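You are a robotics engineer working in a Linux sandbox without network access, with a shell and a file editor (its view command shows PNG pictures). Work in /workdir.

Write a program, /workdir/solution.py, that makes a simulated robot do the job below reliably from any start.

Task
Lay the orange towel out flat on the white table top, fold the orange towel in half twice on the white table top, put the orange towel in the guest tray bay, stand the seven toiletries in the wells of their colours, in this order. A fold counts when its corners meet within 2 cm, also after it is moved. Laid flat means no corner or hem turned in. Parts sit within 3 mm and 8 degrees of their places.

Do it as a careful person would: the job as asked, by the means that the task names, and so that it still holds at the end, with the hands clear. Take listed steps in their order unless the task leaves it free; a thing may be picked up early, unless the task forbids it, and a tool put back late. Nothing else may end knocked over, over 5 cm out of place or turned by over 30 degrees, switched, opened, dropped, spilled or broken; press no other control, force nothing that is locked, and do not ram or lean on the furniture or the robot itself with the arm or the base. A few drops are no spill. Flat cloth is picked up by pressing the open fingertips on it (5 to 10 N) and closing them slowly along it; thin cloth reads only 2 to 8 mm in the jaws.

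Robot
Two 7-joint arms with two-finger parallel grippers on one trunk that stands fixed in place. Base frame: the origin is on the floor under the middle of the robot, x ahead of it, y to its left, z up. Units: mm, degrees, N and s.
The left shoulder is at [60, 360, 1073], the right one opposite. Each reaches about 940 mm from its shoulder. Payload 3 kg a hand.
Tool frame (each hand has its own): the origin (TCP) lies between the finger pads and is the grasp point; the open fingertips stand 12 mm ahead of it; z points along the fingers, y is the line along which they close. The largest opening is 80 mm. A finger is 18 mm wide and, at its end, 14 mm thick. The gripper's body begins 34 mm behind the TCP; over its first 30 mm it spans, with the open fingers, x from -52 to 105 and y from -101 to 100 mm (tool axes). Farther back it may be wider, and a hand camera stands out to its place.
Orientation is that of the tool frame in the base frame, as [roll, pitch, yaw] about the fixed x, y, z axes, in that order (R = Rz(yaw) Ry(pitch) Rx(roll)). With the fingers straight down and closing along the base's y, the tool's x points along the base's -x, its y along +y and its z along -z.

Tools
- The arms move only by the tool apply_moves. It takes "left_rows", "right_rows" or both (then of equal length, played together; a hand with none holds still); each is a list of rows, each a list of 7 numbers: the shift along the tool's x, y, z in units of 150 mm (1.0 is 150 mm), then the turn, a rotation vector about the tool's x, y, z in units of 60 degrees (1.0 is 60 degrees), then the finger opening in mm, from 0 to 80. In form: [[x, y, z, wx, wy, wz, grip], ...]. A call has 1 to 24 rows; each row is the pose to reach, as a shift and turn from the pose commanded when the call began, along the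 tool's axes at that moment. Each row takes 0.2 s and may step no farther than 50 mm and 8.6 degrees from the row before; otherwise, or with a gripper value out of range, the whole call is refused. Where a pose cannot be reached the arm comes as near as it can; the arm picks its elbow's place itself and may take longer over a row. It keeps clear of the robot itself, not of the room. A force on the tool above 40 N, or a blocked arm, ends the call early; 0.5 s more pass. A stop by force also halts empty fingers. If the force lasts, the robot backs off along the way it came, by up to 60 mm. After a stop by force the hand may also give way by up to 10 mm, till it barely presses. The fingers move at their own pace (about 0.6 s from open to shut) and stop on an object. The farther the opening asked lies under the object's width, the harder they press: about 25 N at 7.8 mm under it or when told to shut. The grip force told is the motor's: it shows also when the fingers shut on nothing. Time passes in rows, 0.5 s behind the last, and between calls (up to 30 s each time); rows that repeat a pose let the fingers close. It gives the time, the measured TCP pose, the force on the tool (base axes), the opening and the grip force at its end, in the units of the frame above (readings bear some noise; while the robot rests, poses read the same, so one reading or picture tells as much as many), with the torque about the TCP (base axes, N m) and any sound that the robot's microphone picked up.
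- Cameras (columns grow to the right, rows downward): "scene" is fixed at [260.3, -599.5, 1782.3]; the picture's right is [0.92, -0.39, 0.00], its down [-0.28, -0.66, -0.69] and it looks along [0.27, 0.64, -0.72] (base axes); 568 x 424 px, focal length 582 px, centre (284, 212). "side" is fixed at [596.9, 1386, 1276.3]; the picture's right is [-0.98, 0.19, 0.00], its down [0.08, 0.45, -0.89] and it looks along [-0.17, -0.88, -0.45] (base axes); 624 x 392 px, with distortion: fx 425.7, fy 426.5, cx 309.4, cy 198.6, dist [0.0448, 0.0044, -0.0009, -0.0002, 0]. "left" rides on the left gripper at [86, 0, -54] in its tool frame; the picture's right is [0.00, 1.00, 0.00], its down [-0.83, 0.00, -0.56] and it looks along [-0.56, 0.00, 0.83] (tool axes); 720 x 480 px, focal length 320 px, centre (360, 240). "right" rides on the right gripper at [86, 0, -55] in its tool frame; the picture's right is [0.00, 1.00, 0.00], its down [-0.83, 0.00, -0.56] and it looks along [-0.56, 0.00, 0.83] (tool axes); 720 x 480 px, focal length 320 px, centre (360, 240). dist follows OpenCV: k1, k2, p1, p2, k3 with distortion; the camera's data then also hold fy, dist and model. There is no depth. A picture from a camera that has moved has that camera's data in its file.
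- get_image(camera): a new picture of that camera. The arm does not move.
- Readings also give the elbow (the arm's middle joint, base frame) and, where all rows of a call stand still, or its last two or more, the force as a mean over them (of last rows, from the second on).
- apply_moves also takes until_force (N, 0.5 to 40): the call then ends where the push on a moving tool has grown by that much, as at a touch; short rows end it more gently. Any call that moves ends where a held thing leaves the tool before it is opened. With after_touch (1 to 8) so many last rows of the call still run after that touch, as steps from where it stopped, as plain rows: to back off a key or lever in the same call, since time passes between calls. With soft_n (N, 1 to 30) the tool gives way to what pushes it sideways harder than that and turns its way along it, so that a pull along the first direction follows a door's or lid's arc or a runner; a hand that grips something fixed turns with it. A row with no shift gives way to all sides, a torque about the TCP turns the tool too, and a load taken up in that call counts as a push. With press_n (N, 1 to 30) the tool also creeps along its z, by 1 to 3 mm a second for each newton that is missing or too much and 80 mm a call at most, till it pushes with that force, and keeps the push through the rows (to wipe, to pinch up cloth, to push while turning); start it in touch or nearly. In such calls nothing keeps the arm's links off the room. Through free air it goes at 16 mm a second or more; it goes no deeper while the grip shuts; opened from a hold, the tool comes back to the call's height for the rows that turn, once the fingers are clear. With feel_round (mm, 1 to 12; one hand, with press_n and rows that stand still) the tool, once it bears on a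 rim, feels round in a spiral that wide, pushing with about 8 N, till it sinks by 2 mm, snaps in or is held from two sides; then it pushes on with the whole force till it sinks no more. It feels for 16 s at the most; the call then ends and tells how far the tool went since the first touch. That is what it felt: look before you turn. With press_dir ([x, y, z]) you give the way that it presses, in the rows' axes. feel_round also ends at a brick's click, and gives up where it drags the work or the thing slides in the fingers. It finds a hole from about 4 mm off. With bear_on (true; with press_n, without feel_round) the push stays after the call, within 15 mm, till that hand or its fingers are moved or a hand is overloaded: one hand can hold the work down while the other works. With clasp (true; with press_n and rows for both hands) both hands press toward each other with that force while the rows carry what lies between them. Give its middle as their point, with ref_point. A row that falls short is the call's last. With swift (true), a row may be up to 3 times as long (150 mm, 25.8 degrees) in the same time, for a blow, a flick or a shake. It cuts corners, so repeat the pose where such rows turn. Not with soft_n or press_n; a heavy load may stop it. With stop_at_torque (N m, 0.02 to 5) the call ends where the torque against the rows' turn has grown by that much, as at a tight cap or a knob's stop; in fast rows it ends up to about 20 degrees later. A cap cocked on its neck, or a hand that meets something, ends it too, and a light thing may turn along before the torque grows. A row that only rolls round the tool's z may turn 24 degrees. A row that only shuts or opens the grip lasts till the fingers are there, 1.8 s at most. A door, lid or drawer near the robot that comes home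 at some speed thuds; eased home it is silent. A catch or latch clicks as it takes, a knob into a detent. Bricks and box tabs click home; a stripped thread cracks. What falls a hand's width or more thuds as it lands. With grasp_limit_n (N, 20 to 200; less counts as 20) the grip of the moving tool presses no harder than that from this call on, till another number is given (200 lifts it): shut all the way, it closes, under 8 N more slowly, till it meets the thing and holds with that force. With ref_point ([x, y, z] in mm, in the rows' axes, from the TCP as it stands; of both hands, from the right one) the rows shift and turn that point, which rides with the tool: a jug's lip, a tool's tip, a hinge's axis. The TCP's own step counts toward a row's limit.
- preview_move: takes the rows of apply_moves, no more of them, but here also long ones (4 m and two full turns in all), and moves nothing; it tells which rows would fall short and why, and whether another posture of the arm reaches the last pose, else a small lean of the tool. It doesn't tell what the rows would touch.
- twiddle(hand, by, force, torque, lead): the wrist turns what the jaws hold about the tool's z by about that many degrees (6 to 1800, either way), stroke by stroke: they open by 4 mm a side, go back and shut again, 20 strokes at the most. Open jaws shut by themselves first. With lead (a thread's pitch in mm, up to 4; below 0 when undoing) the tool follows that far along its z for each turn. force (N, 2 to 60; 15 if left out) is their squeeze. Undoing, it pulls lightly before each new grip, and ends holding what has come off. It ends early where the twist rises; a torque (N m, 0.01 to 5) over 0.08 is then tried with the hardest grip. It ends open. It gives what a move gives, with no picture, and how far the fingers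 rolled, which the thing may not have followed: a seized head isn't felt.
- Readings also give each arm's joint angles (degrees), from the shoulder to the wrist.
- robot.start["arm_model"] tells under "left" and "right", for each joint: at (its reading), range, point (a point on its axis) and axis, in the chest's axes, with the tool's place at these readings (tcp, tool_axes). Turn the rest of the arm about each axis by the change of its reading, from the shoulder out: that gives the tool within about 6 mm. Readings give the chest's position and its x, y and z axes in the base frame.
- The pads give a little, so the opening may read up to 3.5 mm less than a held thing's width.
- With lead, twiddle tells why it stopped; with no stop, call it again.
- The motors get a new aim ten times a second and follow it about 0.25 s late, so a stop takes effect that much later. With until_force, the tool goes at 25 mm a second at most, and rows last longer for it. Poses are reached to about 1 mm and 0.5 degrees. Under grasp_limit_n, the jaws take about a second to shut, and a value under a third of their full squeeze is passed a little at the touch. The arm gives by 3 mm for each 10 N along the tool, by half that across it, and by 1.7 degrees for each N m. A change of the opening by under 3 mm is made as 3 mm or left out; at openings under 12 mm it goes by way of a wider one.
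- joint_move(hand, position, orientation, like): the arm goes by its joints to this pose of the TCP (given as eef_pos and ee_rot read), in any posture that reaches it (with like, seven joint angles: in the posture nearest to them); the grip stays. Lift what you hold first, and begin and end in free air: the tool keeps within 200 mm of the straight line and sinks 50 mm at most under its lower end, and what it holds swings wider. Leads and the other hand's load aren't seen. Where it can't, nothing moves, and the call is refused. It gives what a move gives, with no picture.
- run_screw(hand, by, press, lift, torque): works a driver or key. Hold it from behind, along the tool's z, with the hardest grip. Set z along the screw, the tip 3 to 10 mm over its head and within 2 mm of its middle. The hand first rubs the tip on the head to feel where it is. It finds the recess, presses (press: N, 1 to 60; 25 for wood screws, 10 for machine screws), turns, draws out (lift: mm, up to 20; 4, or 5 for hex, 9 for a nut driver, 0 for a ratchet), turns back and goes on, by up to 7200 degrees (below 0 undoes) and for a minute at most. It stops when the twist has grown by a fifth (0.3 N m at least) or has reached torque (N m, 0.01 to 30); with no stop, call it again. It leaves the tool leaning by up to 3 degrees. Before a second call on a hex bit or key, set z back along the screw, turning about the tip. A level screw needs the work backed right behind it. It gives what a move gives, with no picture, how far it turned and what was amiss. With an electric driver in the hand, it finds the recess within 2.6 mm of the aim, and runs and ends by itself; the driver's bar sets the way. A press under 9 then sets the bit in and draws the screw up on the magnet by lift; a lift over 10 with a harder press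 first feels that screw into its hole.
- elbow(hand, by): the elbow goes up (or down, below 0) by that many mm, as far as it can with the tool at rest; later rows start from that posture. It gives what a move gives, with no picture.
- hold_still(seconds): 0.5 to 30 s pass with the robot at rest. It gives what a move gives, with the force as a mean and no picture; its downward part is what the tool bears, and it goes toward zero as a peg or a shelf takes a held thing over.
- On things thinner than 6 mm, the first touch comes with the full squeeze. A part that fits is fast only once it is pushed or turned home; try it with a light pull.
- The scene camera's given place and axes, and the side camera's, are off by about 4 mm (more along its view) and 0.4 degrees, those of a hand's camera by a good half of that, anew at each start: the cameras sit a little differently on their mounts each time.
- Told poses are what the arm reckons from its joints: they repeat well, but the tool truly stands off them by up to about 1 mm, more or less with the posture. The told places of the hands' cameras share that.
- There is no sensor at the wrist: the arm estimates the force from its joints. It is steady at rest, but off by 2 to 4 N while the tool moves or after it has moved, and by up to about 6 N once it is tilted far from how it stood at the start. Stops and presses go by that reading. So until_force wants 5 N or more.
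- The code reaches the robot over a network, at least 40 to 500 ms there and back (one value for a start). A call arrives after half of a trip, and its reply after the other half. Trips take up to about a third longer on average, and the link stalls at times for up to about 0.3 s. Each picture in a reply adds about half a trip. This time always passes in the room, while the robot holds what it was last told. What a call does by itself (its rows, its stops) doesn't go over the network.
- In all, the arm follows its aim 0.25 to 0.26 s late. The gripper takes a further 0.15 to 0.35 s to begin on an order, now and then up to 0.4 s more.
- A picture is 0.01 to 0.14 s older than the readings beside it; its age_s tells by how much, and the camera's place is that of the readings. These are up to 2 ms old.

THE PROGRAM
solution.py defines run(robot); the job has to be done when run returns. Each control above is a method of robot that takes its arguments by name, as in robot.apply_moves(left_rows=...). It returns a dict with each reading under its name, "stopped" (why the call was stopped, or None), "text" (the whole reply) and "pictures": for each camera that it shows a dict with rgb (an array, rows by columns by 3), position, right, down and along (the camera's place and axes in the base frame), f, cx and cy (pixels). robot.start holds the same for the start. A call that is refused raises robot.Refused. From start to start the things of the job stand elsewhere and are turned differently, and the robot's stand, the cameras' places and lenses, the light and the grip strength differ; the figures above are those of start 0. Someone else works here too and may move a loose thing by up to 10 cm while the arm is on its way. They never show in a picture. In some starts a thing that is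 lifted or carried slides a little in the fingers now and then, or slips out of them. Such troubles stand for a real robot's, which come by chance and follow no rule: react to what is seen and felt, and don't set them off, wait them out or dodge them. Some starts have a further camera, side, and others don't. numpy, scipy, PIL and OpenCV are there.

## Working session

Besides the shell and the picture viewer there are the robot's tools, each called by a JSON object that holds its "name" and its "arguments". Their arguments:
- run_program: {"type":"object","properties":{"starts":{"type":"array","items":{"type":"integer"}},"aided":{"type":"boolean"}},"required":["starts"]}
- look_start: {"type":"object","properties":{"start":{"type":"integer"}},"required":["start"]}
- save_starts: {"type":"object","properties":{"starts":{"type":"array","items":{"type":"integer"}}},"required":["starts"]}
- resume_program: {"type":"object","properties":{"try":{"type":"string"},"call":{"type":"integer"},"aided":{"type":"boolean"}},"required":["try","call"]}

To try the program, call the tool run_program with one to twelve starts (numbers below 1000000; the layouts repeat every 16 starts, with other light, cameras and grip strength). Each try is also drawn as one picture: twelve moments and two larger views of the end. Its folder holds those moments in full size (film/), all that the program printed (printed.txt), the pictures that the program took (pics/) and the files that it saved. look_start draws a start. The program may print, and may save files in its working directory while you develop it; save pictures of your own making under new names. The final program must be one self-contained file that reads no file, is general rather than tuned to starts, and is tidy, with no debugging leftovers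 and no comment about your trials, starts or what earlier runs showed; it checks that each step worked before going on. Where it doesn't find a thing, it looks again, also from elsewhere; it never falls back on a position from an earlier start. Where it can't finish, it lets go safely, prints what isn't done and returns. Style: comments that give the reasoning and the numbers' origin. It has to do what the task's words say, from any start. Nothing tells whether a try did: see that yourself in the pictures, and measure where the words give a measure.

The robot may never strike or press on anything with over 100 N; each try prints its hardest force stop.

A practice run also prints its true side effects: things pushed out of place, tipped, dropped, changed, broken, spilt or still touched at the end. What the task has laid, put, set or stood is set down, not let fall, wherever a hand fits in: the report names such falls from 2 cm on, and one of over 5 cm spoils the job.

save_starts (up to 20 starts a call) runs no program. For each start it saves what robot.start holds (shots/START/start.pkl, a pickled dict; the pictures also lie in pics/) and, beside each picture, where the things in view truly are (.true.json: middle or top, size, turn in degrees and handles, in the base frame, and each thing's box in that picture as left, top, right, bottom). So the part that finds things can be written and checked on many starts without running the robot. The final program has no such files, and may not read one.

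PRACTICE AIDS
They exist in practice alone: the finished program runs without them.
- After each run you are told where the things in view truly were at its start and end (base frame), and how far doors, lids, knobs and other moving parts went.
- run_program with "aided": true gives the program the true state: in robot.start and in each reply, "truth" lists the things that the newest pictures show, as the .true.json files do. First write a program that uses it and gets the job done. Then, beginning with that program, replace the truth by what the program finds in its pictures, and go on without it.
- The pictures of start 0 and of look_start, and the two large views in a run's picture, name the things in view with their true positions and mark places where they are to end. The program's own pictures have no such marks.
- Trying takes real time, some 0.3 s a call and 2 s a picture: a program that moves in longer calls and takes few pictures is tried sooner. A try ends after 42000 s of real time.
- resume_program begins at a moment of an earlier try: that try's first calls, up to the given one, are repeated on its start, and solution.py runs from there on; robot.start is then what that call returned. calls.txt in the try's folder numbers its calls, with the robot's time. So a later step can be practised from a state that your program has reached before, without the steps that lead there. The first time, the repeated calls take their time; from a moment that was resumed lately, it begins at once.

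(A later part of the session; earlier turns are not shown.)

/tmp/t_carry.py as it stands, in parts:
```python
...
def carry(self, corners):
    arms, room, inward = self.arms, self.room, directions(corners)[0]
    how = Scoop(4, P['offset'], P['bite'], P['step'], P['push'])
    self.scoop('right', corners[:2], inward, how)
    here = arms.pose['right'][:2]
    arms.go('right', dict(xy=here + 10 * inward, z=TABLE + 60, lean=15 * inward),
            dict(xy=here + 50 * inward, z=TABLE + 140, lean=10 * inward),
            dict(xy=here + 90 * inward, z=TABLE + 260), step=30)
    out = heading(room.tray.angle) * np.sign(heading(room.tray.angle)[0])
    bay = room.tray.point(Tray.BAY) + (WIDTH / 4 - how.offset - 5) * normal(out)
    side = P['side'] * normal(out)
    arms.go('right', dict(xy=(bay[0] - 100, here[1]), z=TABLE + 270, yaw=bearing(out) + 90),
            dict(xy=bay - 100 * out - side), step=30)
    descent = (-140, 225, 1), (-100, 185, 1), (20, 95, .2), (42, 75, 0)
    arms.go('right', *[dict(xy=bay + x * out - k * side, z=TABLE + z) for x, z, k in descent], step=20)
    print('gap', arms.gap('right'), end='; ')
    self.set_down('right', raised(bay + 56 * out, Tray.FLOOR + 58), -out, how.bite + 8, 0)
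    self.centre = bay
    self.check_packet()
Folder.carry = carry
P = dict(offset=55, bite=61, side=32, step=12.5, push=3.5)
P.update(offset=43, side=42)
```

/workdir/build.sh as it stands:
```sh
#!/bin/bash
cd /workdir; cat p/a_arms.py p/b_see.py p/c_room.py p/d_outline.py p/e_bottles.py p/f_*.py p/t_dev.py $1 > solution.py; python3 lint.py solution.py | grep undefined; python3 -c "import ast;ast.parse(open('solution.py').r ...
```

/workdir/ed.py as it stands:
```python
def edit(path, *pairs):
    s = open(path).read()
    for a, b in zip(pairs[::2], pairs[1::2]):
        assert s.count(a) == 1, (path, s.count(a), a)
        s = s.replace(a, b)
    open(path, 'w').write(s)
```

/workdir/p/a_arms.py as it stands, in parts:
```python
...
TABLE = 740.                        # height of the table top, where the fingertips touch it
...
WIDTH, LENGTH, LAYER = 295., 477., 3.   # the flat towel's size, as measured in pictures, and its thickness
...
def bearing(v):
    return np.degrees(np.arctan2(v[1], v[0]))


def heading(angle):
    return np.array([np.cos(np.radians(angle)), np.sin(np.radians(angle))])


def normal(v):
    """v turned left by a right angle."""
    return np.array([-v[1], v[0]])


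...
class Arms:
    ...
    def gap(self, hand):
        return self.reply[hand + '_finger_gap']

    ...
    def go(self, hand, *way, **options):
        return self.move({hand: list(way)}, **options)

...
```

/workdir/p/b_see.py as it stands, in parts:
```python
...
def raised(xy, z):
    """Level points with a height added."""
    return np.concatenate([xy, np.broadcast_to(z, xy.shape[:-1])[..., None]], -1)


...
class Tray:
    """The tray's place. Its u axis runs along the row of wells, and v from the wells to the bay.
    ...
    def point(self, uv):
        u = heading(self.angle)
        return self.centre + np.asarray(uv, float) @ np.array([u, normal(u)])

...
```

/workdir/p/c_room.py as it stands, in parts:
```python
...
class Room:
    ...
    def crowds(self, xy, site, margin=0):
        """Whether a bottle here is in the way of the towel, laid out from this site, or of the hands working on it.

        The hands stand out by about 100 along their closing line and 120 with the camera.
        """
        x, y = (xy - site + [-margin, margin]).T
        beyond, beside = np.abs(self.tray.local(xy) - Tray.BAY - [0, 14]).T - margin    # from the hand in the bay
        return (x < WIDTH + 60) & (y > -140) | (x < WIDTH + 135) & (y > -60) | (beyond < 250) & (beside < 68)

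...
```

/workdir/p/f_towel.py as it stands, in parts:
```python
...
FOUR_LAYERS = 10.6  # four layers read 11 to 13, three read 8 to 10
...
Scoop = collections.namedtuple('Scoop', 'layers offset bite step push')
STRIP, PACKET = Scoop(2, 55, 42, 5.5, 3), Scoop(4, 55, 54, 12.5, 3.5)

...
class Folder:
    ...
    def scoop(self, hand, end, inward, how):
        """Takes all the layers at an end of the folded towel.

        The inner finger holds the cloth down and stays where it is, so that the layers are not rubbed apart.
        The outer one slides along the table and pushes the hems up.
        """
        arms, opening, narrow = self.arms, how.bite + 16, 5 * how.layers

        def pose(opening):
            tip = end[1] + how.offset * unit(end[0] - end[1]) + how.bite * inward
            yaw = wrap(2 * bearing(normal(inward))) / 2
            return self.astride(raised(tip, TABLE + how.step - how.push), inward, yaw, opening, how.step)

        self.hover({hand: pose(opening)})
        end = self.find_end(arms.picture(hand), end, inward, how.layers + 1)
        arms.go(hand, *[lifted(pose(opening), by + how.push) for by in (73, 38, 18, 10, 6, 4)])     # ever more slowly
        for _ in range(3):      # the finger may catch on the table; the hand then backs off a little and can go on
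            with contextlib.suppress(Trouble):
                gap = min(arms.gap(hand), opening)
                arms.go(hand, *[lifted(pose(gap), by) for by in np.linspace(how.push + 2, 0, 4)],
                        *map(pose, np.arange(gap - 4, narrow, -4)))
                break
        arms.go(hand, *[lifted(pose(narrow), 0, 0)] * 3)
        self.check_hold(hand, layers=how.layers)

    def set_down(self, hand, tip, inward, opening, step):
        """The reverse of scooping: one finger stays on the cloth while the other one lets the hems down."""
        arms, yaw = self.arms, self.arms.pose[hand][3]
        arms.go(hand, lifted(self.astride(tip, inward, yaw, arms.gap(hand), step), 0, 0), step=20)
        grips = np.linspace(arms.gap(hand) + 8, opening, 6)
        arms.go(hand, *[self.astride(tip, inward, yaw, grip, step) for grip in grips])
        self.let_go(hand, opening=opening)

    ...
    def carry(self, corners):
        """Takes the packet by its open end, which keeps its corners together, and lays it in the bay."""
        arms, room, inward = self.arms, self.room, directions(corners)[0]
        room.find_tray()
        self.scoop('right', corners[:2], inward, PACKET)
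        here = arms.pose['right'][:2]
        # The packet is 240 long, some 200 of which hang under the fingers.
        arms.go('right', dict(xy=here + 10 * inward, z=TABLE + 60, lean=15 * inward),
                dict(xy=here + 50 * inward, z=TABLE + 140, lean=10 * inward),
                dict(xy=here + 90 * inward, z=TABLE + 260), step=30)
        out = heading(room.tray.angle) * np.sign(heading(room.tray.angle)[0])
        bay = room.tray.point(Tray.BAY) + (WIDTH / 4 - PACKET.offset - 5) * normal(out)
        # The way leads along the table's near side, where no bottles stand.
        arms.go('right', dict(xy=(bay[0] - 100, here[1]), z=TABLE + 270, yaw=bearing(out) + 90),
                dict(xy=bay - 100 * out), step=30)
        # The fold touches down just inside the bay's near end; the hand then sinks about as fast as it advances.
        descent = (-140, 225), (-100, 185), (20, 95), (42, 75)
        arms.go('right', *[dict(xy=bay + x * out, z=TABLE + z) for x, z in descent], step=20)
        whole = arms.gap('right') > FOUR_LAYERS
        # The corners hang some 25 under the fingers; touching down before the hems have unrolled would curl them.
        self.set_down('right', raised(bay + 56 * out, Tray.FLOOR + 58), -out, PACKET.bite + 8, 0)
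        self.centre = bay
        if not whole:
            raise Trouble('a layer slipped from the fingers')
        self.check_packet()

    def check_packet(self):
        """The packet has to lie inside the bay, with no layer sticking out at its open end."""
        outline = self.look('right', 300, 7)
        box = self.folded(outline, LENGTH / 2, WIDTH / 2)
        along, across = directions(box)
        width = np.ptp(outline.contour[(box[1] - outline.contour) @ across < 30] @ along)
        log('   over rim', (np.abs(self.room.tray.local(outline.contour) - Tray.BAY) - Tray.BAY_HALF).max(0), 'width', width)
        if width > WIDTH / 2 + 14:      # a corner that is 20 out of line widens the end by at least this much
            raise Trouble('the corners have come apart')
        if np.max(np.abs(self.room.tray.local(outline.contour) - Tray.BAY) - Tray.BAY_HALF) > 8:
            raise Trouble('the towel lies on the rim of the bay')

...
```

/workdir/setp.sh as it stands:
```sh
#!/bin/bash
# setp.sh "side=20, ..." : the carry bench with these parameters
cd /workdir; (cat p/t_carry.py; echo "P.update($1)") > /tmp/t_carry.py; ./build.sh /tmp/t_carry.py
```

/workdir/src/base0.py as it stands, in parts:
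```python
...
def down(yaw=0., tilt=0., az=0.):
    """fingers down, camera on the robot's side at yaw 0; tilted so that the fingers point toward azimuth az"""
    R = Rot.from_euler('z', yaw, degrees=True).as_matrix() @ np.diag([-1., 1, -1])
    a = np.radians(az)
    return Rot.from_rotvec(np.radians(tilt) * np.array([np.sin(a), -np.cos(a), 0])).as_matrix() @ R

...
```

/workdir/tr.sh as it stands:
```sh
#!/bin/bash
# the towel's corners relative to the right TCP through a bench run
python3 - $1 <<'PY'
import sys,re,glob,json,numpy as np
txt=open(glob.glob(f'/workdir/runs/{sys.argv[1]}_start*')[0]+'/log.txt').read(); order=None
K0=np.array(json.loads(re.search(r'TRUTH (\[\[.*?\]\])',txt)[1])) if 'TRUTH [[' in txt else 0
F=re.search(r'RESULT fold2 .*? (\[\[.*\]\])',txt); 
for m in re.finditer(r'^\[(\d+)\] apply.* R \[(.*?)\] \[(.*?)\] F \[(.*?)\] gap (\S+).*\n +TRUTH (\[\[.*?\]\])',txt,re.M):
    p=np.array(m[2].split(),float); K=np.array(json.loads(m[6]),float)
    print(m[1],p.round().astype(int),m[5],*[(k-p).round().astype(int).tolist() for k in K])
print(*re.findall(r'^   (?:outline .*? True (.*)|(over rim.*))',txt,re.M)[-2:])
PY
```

View /tmp/v.png

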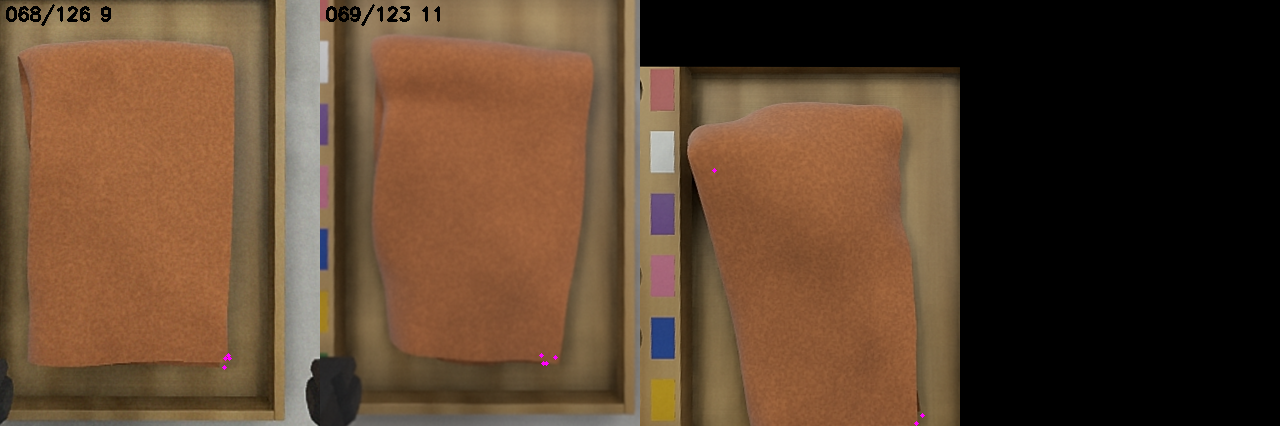

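```bash
cd /workdir && sed -i 's/arms, opening, narrow = self.arms, how.bite + 16, 5 \* how.layers/arms, opening, narrow = self.arms, min(how.bite + 16, 79), 5 * how.layers/; s/if width > WIDTH \/ 2 + 14:.*/if not WIDTH \/ 2 - 7 < width < WIDTH \/ 2 + 14:/' p/f_towel.py && ./setp.sh "offset=52, side=30, bite=68"
```

```text
(no output)
```

{"name": "resume_program", "arguments": {"try": "059_start126", "call": 114, "aided": true}}

```text
start 126: the program ran to its end; ended at 311 s after 17 calls; force stops 0; side effects: none; picture: runs/071_start126/film.png
truly, at the start (base frame, mm): orange towel middle [461.0, 124.0, 762.0], its own corners [[398.0, 102.0, 743.0], [449.0, 6.0, 746.0], [574.0, 244.0, 744.0], [373.0, 146.0, 753.0]], 26% lying open; white table top top [565.0, -10.0, 740.0], turned -90.0 degrees; guest tray bay top [440.0, -268.0, 746.0], turned -90.0 degrees; green shampoo miniature middle [760.0, -66.0, 782.0], turned 88.0 degrees; yellow conditioner miniature middle [741.0, -126.0, 782.0], turned 91.0 degrees; blue shower gel miniature middle [643.0, -218.0, 777.0], turned 143.0 degrees; pink body lotion miniature middle [821.0, -288.0, 777.0], turned 35.0 degrees; purple bath foam miniature middle [754.0, -478.0, 785.0], turned 65.0 degrees; white hand wash miniature middle [696.0, -399.0, 779.0], turned -58.0 degrees; red face cream pot middle [679.0, -484.0, 765.0], turned 37.0 degrees; hand towel middle [832.0, -56.0, 965.0], its own corners [[837.0, -196.0, 828.0], [844.0, 84.0, 835.0], [824.0, 76.0, 853.0], [824.0, -194.0, 859.0]], 8% lying open; bamboo guest tray middle [440.0, -300.0, 753.0], turned -90.0 degrees
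truly, at the end (base frame, mm): orange towel middle [454.0, -274.0, 759.0], its own corners [[569.0, -206.0, 753.0], [559.0, -199.0, 749.0], [570.0, -200.0, 769.0], [575.0, -206.0, 758.0]], 27% lying open; white table top top [565.0, -10.0, 740.0], turned -90.0 degrees; guest tray bay top [440.0, -268.0, 746.0], turned -90.0 degrees; green shampoo miniature middle [760.0, -66.0, 782.0], turned 88.0 degrees; yellow conditioner miniature middle [741.0, -126.0, 782.0], turned 91.0 degrees; blue shower gel miniature middle [714.0, -249.0, 777.0], turned 133.0 degrees; pink body lotion miniature middle [821.0, -288.0, 777.0], turned 35.0 degrees; purple bath foam miniature middle [754.0, -478.0, 785.0], turned 65.0 degrees; white hand wash miniature middle [696.0, -399.0, 779.0], turned -58.0 degrees; red face cream pot middle [679.0, -484.0, 765.0], turned 37.0 degrees; bamboo guest tray middle [440.0, -300.0, 753.0], turned -90.0 degrees; folded pyjama top middle [487.0, 743.0, 771.0], turned -89.0 degrees; folded pyjama top middle [490.0, 747.0, 750.0], turned -91.0 degrees; hand towel middle [832.0, -56.0, 965.0], its own corners [[837.0, -196.0, 828.0], [844.0, 84.0, 835.0], [824.0, 76.0, 853.0], [824.0, -194.0, 859.0]], 8% lying open
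fold2 (+2 -1)(-3 +6)(-1 -1) =9; gap 11.8; bay (-7 +10)(-7 +16)(-1 +11) =17;
```

{"name": "resume_program", "arguments": {"try": "059_start123", "call": 115, "aided": true}}

```text
start 123: the program ran to its end; ended at 320 s after 17 calls; force stops 0; side effects: none; picture: runs/072_start123/film.png
truly, at the start (base frame, mm): orange towel middle [479.0, 156.0, 759.0], its own corners [[443.0, 102.0, 743.0], [538.0, 50.0, 747.0], [512.0, 309.0, 744.0], [312.0, 180.0, 744.0]], 33% lying open; white table top top [615.0, -60.0, 740.0], turned -90.0 degrees; guest tray bay top [490.0, -318.0, 746.0], turned -90.0 degrees; green shampoo miniature middle [599.0, -561.0, 782.0], turned 118.0 degrees; yellow conditioner miniature middle [744.0, -356.0, 782.0], turned 34.0 degrees; blue shower gel miniature middle [877.0, -425.0, 777.0], turned 70.0 degrees; pink body lotion miniature middle [846.0, -256.0, 777.0], turned -168.0 degrees; purple bath foam miniature middle [680.0, -150.0, 785.0], turned -50.0 degrees; white hand wash miniature middle [732.0, 16.0, 779.0], turned -22.0 degrees; red face cream pot middle [699.0, -80.0, 765.0], turned 75.0 degrees
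truly, at the end (base frame, mm): orange towel middle [503.0, -328.0, 759.0], its own corners [[610.0, -252.0, 749.0], [625.0, -270.0, 753.0], [622.0, -269.0, 759.0], [621.0, -258.0, 766.0]], 26% lying open; white table top top [615.0, -60.0, 740.0], turned -90.0 degrees; guest tray bay top [490.0, -318.0, 746.0], turned -90.0 degrees; green shampoo miniature middle [599.0, -561.0, 782.0], turned 118.0 degrees; yellow conditioner miniature middle [744.0, -356.0, 782.0], turned 34.0 degrees; blue shower gel miniature middle [877.0, -425.0, 777.0], turned 70.0 degrees; pink body lotion miniature middle [846.0, -256.0, 777.0], turned -168.0 degrees; purple bath foam miniature middle [680.0, -150.0, 785.0], turned -50.0 degrees; white hand wash miniature middle [764.0, -179.0, 779.0], turned -12.0 degrees; red face cream pot middle [794.0, -89.0, 765.0], turned 35.0 degrees; bamboo guest tray middle [490.0, -350.0, 753.0], turned -90.0 degrees; folded pyjama top middle [537.0, 693.0, 771.0], turned -89.0 degrees; folded pyjama top middle [540.0, 697.0, 750.0], turned -91.0 degrees; hand towel middle [882.0, -106.0, 965.0], its own corners [[887.0, -246.0, 828.0], [894.0, 34.0, 835.0], [874.0, 26.0, 853.0], [874.0, -244.0, 859.0]], 8% lying open
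fold2 (+1 -6)(-1 -7)(+3 -6) =7; gap 12.2; bay (-18 +15)(-17 +12)(-6 +11) =23;
```

{"name": "resume_program", "arguments": {"try": "059_start124", "call": 146, "aided": true}}

```text
start 124: the program ran to its end; ended at 428 s after 17 calls; force stops 0; side effects: none; picture: runs/073_start124/film.png
truly, at the start (base frame, mm): orange towel middle [539.0, 75.0, 762.0], its own corners [[493.0, 35.0, 743.0], [581.0, -29.0, 745.0], [590.0, 216.0, 744.0], [442.0, 21.0, 763.0]], 25% lying open; white table top top [665.0, -60.0, 740.0], turned -90.0 degrees; guest tray bay top [540.0, -318.0, 746.0], turned -90.0 degrees; green shampoo miniature middle [674.0, -573.0, 782.0], turned 14.0 degrees; yellow conditioner miniature middle [757.0, -154.0, 782.0], turned 55.0 degrees; blue shower gel miniature middle [686.0, -147.0, 777.0], turned -107.0 degrees; pink body lotion miniature middle [743.0, -497.0, 777.0], turned 142.0 degrees; purple bath foam miniature middle [905.0, -315.0, 785.0], turned 106.0 degrees; white hand wash miniature middle [944.0, -400.0, 779.0], turned -50.0 degrees; red face cream pot middle [791.0, -253.0, 765.0], turned -125.0 degrees; hand towel middle [932.0, -105.0, 965.0], its own corners [[937.0, -246.0, 828.0], [944.0, 35.0, 835.0], [924.0, 27.0, 853.0], [924.0, -244.0, 859.0]], 8% lying open
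truly, at the end (base frame, mm): orange towel middle [554.0, -322.0, 759.0], its own corners [[667.0, -247.0, 766.0], [677.0, -251.0, 756.0], [667.0, -248.0, 753.0], [656.0, -243.0, 749.0]], 26% lying open; white table top top [665.0, -60.0, 740.0], turned -90.0 degrees; guest tray bay top [540.0, -318.0, 746.0], turned -90.0 degrees; green shampoo miniature middle [674.0, -573.0, 782.0], turned 14.0 degrees; yellow conditioner miniature middle [757.0, -154.0, 782.0], turned 55.0 degrees; blue shower gel miniature middle [686.0, -147.0, 777.0], turned -107.0 degrees; pink body lotion miniature middle [743.0, -497.0, 777.0], turned 142.0 degrees; purple bath foam miniature middle [905.0, -315.0, 785.0], turned 106.0 degrees; white hand wash miniature middle [944.0, -400.0, 779.0], turned -50.0 degrees; red face cream pot middle [791.0, -253.0, 765.0], turned -125.0 degrees; bamboo guest tray middle [540.0, -350.0, 753.0], turned -90.0 degrees; folded pyjama top middle [587.0, 693.0, 771.0], turned -89.0 degrees; folded pyjama top middle [590.0, 698.0, 750.0], turned -91.0 degrees; hand towel middle [932.0, -105.0, 965.0], its own corners [[937.0, -246.0, 828.0], [944.0, 35.0, 835.0], [924.0, 27.0, 853.0], [924.0, -244.0, 859.0]], 8% lying open
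fold2 (+1 +4)(-2 +9)(-4 +0) =9; gap 12.9; bay (-5 +11)(-8 +21)(-4 +11) =22;
```

```bash
cd /workdir && python3 - <<'EOF'
from ed import edit
edit('p/t_carry.py',
"descent = (-140, 225, 1), (-100, 185, 1), (20, 95, .2), (42, 75, 0)",
"descent = (-140, 225, 1), (-100, 185, 1), (P['end'] - 36, P['z'] + 37, .2), (P['end'] - 14, P['z'] + 17, 0)",
"raised(bay + 56 * out, Tray.FLOOR + 58), -out, how.bite + 8, 0)", "raised(bay + P['end'] * out, Tray.FLOOR + P['z']), -out, how.bite + 8, P['rstep'])",
"P = dict(offset=55,", "P = dict(end=56, z=58, rstep=0, offset=55,")
EOF
./setp.sh "offset=52, side=30, bite=68, z=76, end=34"
```

```text
(no output)
```

{"name": "resume_program", "arguments": {"try": "059_start123", "call": 115, "aided": true}}

```text
start 123: the program ran to its end; ended at 318 s after 17 calls; force stops 0; side effects: none; picture: runs/074_start123/film.png
truly, at the start (base frame, mm): orange towel middle [479.0, 156.0, 759.0], its own corners [[443.0, 102.0, 743.0], [538.0, 50.0, 747.0], [512.0, 309.0, 744.0], [312.0, 180.0, 744.0]], 33% lying open; white table top top [615.0, -60.0, 740.0], turned -90.0 degrees; guest tray bay top [490.0, -318.0, 746.0], turned -90.0 degrees; green shampoo miniature middle [599.0, -561.0, 782.0], turned 118.0 degrees; yellow conditioner miniature middle [744.0, -356.0, 782.0], turned 34.0 degrees; blue shower gel miniature middle [877.0, -425.0, 777.0], turned 70.0 degrees; pink body lotion miniature middle [846.0, -256.0, 777.0], turned -168.0 degrees; purple bath foam miniature middle [680.0, -150.0, 785.0], turned -50.0 degrees; white hand wash miniature middle [732.0, 16.0, 779.0], turned -22.0 degrees; red face cream pot middle [699.0, -80.0, 765.0], turned 75.0 degrees
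truly, at the end (base frame, mm): orange towel middle [491.0, -329.0, 758.0], its own corners [[587.0, -235.0, 749.0], [608.0, -267.0, 750.0], [605.0, -264.0, 757.0], [604.0, -252.0, 764.0]], 27% lying open; white table top top [615.0, -60.0, 740.0], turned -90.0 degrees; guest tray bay top [490.0, -318.0, 746.0], turned -90.0 degrees; green shampoo miniature middle [599.0, -561.0, 782.0], turned 118.0 degrees; yellow conditioner miniature middle [744.0, -356.0, 782.0], turned 34.0 degrees; blue shower gel miniature middle [877.0, -425.0, 777.0], turned 70.0 degrees; pink body lotion miniature middle [846.0, -256.0, 777.0], turned -168.0 degrees; purple bath foam miniature middle [680.0, -150.0, 785.0], turned -50.0 degrees; white hand wash miniature middle [764.0, -179.0, 779.0], turned -12.0 degrees; red face cream pot middle [794.0, -89.0, 765.0], turned 35.0 degrees; bamboo guest tray middle [490.0, -350.0, 753.0], turned -90.0 degrees; folded pyjama top middle [537.0, 693.0, 771.0], turned -89.0 degrees; folded pyjama top middle [540.0, 697.0, 750.0], turned -91.0 degrees; hand towel middle [882.0, -106.0, 965.0], its own corners [[887.0, -246.0, 828.0], [894.0, 34.0, 835.0], [874.0, 26.0, 853.0], [874.0, -244.0, 859.0]], 8% lying open
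fold2 (+1 -6)(-1 -7)(+3 -6) =7; gap 11.9; fail (-32 +21)(-29 +18)(-17 +17) =38; FAIL Trouble('the corners have come apart')
```

{"name": "resume_program", "arguments": {"try": "059_start124", "call": 146, "aided": true}}

```text
start 124: the program ran to its end; ended at 427 s after 17 calls; force stops 0; side effects: none; picture: runs/075_start124/film.png
truly, at the start (base frame, mm): orange towel middle [539.0, 75.0, 762.0], its own corners [[493.0, 35.0, 743.0], [581.0, -29.0, 745.0], [590.0, 216.0, 744.0], [442.0, 21.0, 763.0]], 25% lying open; white table top top [665.0, -60.0, 740.0], turned -90.0 degrees; guest tray bay top [540.0, -318.0, 746.0], turned -90.0 degrees; green shampoo miniature middle [674.0, -573.0, 782.0], turned 14.0 degrees; yellow conditioner miniature middle [757.0, -154.0, 782.0], turned 55.0 degrees; blue shower gel miniature middle [686.0, -147.0, 777.0], turned -107.0 degrees; pink body lotion miniature middle [743.0, -497.0, 777.0], turned 142.0 degrees; purple bath foam miniature middle [905.0, -315.0, 785.0], turned 106.0 degrees; white hand wash miniature middle [944.0, -400.0, 779.0], turned -50.0 degrees; red face cream pot middle [791.0, -253.0, 765.0], turned -125.0 degrees; hand towel middle [932.0, -105.0, 965.0], its own corners [[937.0, -246.0, 828.0], [944.0, 35.0, 835.0], [924.0, 27.0, 853.0], [924.0, -244.0, 859.0]], 8% lying open
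truly, at the end (base frame, mm): orange towel middle [539.0, -321.0, 758.0], its own corners [[646.0, -243.0, 768.0], [656.0, -245.0, 758.0], [651.0, -245.0, 753.0], [639.0, -237.0, 749.0]], 26% lying open; white table top top [665.0, -60.0, 740.0], turned -90.0 degrees; guest tray bay top [540.0, -318.0, 746.0], turned -90.0 degrees; green shampoo miniature middle [674.0, -573.0, 782.0], turned 14.0 degrees; yellow conditioner miniature middle [757.0, -154.0, 782.0], turned 55.0 degrees; blue shower gel miniature middle [686.0, -147.0, 777.0], turned -107.0 degrees; pink body lotion miniature middle [743.0, -497.0, 777.0], turned 142.0 degrees; purple bath foam miniature middle [905.0, -315.0, 785.0], turned 106.0 degrees; white hand wash miniature middle [944.0, -400.0, 779.0], turned -50.0 degrees; red face cream pot middle [791.0, -253.0, 765.0], turned -125.0 degrees; bamboo guest tray middle [540.0, -350.0, 753.0], turned -90.0 degrees; folded pyjama top middle [587.0, 693.0, 771.0], turned -89.0 degrees; folded pyjama top middle [590.0, 698.0, 750.0], turned -91.0 degrees; hand towel middle [932.0, -105.0, 965.0], its own corners [[937.0, -246.0, 828.0], [944.0, 35.0, 835.0], [924.0, 27.0, 853.0], [924.0, -244.0, 859.0]], 8% lying open
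fold2 (+1 +4)(-2 +9)(-4 +0) =9; gap 12.9; bay (-8 +12)(-8 +17)(-6 +7) =19;
```

```bash
cd /workdir && ./tr.sh 072 | head -8; ./tr.sh 074 | head -8; ./setp.sh "offset=52, side=30, bite=68, z=44, end=50, rstep=-24"
```

```text
6 [585  17 763] 79.9 [41, -29, -20] [42, -22, -11] [40, -21, -6] [44, -23, 3]
7 [586  43 760] 23.4 [29, -22, -14] [32, -24, -3] [33, -23, 6] [39, -23, 26]
8 [585  45 761] 13.2 [31, -14, -11] [32, -20, -7] [30, -20, 3] [39, -20, 28]
9 [ 583  135 1000] 12.5 [33, -15, -10] [33, -20, -6] [30, -17, 8] [39, -12, 36]
10 [ 392 -302 1010] 12.5 [18, 33, -6] [22, 32, -3] [16, 31, 10] [12, 38, 37]
11 [ 392 -331 1011] 12.5 [17, 33, -7] [22, 31, -4] [16, 31, 9] [11, 37, 36]
12 [ 534 -301  815] 12.2 [16, 34, -8] [22, 32, -5] [16, 31, 9] [12, 37, 37]
13 [ 554 -301  817] 12.2 [17, 33, -8] [21, 31, -5] [16, 31, 9] [11, 37, 36]
7 [586  42 760] 22.8 [29, -20, -16] [33, -22, -4] [32, -22, 4] [39, -24, 26]
8 [585  45 762] 13.2 [29, -17, -16] [32, -21, -4] [29, -19, 2] [40, -21, 32]
9 [ 582  134 1000] 12.5 [31, -17, -14] [33, -19, -2] [29, -16, 4] [41, -12, 36]
10 [ 391 -304 1009] 11.9 [18, 31, -12] [19, 33, -3] [12, 32, 7] [8, 40, 37]
11 [ 391 -332 1009] 11.9 [18, 30, -12] [19, 34, -3] [13, 32, 7] [8, 40, 37]
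12 [ 512 -302  832] 11.9 [17, 32, -12] [17, 34, -4] [12, 32, 7] [9, 40, 37]
13 [ 532 -302  834] 11.9 [18, 31, -13] [18, 33, -5] [12, 31, 6] [9, 39, 36]
14 [ 563 -302  833] 75.6 [24, 66, -84] [45, 34, -83] [42, 38, -76] [41, 50, -69]
```

{"name": "resume_program", "arguments": {"try": "059_start123", "call": 115, "aided": true}}

```text
start 123: the program ran to its end; ended at 323 s after 19 calls; force stops 0; side effects: none; picture: runs/076_start123/film.png
truly, at the start (base frame, mm): orange towel middle [479.0, 156.0, 759.0], its own corners [[443.0, 102.0, 743.0], [538.0, 50.0, 747.0], [512.0, 309.0, 744.0], [312.0, 180.0, 744.0]], 33% lying open; white table top top [615.0, -60.0, 740.0], turned -90.0 degrees; guest tray bay top [490.0, -318.0, 746.0], turned -90.0 degrees; green shampoo miniature middle [599.0, -561.0, 782.0], turned 118.0 degrees; yellow conditioner miniature middle [744.0, -356.0, 782.0], turned 34.0 degrees; blue shower gel miniature middle [877.0, -425.0, 777.0], turned 70.0 degrees; pink body lotion miniature middle [846.0, -256.0, 777.0], turned -168.0 degrees; purple bath foam miniature middle [680.0, -150.0, 785.0], turned -50.0 degrees; white hand wash miniature middle [732.0, 16.0, 779.0], turned -22.0 degrees; red face cream pot middle [699.0, -80.0, 765.0], turned 75.0 degrees
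truly, at the end (base frame, mm): orange towel middle [497.0, -328.0, 759.0], its own corners [[609.0, -258.0, 749.0], [621.0, -273.0, 754.0], [618.0, -272.0, 760.0], [617.0, -260.0, 767.0]], 26% lying open; white table top top [615.0, -60.0, 740.0], turned -90.0 degrees; guest tray bay top [490.0, -318.0, 746.0], turned -90.0 degrees; green shampoo miniature middle [599.0, -561.0, 782.0], turned 118.0 degrees; yellow conditioner miniature middle [744.0, -356.0, 782.0], turned 34.0 degrees; blue shower gel miniature middle [877.0, -425.0, 777.0], turned 70.0 degrees; pink body lotion miniature middle [846.0, -256.0, 777.0], turned -168.0 degrees; purple bath foam miniature middle [680.0, -150.0, 785.0], turned -50.0 degrees; white hand wash miniature middle [764.0, -179.0, 779.0], turned -12.0 degrees; red face cream pot middle [794.0, -89.0, 765.0], turned 35.0 degrees; bamboo guest tray middle [490.0, -350.0, 753.0], turned -90.0 degrees; folded pyjama top middle [537.0, 693.0, 771.0], turned -89.0 degrees; folded pyjama top middle [540.0, 697.0, 750.0], turned -91.0 degrees; hand towel middle [882.0, -106.0, 965.0], its own corners [[887.0, -246.0, 828.0], [894.0, 34.0, 835.0], [874.0, 26.0, 853.0], [874.0, -244.0, 859.0]], 8% lying open
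fold2 (+1 -6)(-1 -7)(+3 -6) =7; gap 12.5; bay (-15 +12)(-14 +9)(-2 +8) =19;
```

{"name": "resume_program", "arguments": {"try": "059_start124", "call": 146, "aided": true}}

```text
start 124: the program ran to its end; ended at 430 s after 17 calls; force stops 0; side effects: none; picture: runs/077_start124/film.png
truly, at the start (base frame, mm): orange towel middle [539.0, 75.0, 762.0], its own corners [[493.0, 35.0, 743.0], [581.0, -29.0, 745.0], [590.0, 216.0, 744.0], [442.0, 21.0, 763.0]], 25% lying open; white table top top [665.0, -60.0, 740.0], turned -90.0 degrees; guest tray bay top [540.0, -318.0, 746.0], turned -90.0 degrees; green shampoo miniature middle [674.0, -573.0, 782.0], turned 14.0 degrees; yellow conditioner miniature middle [757.0, -154.0, 782.0], turned 55.0 degrees; blue shower gel miniature middle [686.0, -147.0, 777.0], turned -107.0 degrees; pink body lotion miniature middle [743.0, -497.0, 777.0], turned 142.0 degrees; purple bath foam miniature middle [905.0, -315.0, 785.0], turned 106.0 degrees; white hand wash miniature middle [944.0, -400.0, 779.0], turned -50.0 degrees; red face cream pot middle [791.0, -253.0, 765.0], turned -125.0 degrees; hand towel middle [932.0, -105.0, 965.0], its own corners [[937.0, -246.0, 828.0], [944.0, 35.0, 835.0], [924.0, 27.0, 853.0], [924.0, -244.0, 859.0]], 8% lying open
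truly, at the end (base frame, mm): orange towel middle [546.0, -321.0, 761.0], its own corners [[661.0, -251.0, 766.0], [664.0, -250.0, 749.0], [652.0, -244.0, 751.0], [634.0, -241.0, 749.0]], 25% lying open; white table top top [665.0, -60.0, 740.0], turned -90.0 degrees; guest tray bay top [540.0, -318.0, 746.0], turned -90.0 degrees; green shampoo miniature middle [674.0, -573.0, 782.0], turned 14.0 degrees; yellow conditioner miniature middle [757.0, -154.0, 782.0], turned 55.0 degrees; blue shower gel miniature middle [686.0, -147.0, 777.0], turned -107.0 degrees; pink body lotion miniature middle [743.0, -497.0, 777.0], turned 142.0 degrees; purple bath foam miniature middle [905.0, -315.0, 785.0], turned 106.0 degrees; white hand wash miniature middle [944.0, -400.0, 779.0], turned -50.0 degrees; red face cream pot middle [791.0, -253.0, 765.0], turned -125.0 degrees; bamboo guest tray middle [540.0, -350.0, 753.0], turned -90.0 degrees; folded pyjama top middle [587.0, 693.0, 771.0], turned -89.0 degrees; folded pyjama top middle [590.0, 698.0, 750.0], turned -91.0 degrees; hand towel middle [932.0, -105.0, 965.0], its own corners [[937.0, -246.0, 828.0], [944.0, 35.0, 835.0], [924.0, 27.0, 853.0], [924.0, -244.0, 859.0]], 8% lying open
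fold2 (+1 +4)(-2 +9)(-4 +0) =9; gap 12.9; bay (-3 +18)(-9 +30)(-10 +27) =31;
```

```bash
cd /workdir && grep -h "width" runs/07[1-7]_start*/log.txt | cut -c1-60 | tr '\n' ';'; python3 - <<'EOF'
from ed import edit
s=open('p/f_towel.py').read()
a=s.index("        out = heading(room.tray.angle) * np.sign"); b=s.index("        if not whole:")
s=s[:a]+'''        out = heading(room.tray.angle) * np.sign(heading(room.tray.angle)[0])
        self.centre = room.tray.point(Tray.BAY)

        def over_bay(beyond, left):
            return self.centre + beyond * out + left * normal(out)

        # The way leads along the table's near side, where no bottles stand.
        entry = over_bay(-100, -6)
        arms.go('right', dict(xy=(entry[0], here[1]), z=TABLE + 270, yaw=bearing(out) + 90), dict(xy=entry), step=30)
        # The fold touches down just inside the bay's near end; the hand then sinks about as fast as it advances.
        # Held off its middle, the packet hangs some 30 to the left, so the hand makes up for that on its way down.
        descent = (-140, -6, 225), (-100, -6, 185), (12, 18, 95), (34, 24, 75)
        arms.go('right', *[dict(xy=over_bay(x, y), z=TABLE + z) for x, y, z in descent], step=20)
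        whole = arms.gap('right') > FOUR_LAYERS
        # The corners hang some 25 under the fingers; touching down before the hems have unrolled would curl them.
        self.set_down('right', raised(over_bay(48, 24), Tray.FLOOR + 56), -out, PACKET.bite + 8, 0)
'''+s[b:]
s=s.replace("Scoop(4, 55, 54, 12.5, 3.5)","Scoop(4, 53, 60, 12.5, 3.5)").replace("min(how.bite + 16, 79)","how.bite + 16")
s=s.replace('''        if not WIDTH / 2 - 7 < width < WIDTH / 2 + 14:
''','''        # The crease's bulge adds about 4. A corner that is 20 out of line, or tucked under, shows as 10 or more.
        if abs(width - WIDTH / 2 - 4) > 10:
''')
s=s.replace('with no layer sticking out at its open end','with its layers in line at the open end')
open('p/f_towel.py','w').write(s)
edit('p/c_room.py','Tray.BAY - [0, 14])','Tray.BAY - [0, 24])')
EOF
./build.sh p/t_full.py
```

```text
   over rim [-20.  -16.5] width 151.39;   over rim [-22. -15.] width 153.95;   over rim [-19.7 -18.7] width 152.63;   over rim [-33.   -9.4] width 166.7;   over rim [-29. -16.] width 154.66;   over rim [-26.  -10.8] width 156.72;   over rim [-34.  -22.3] width 154.04;
```

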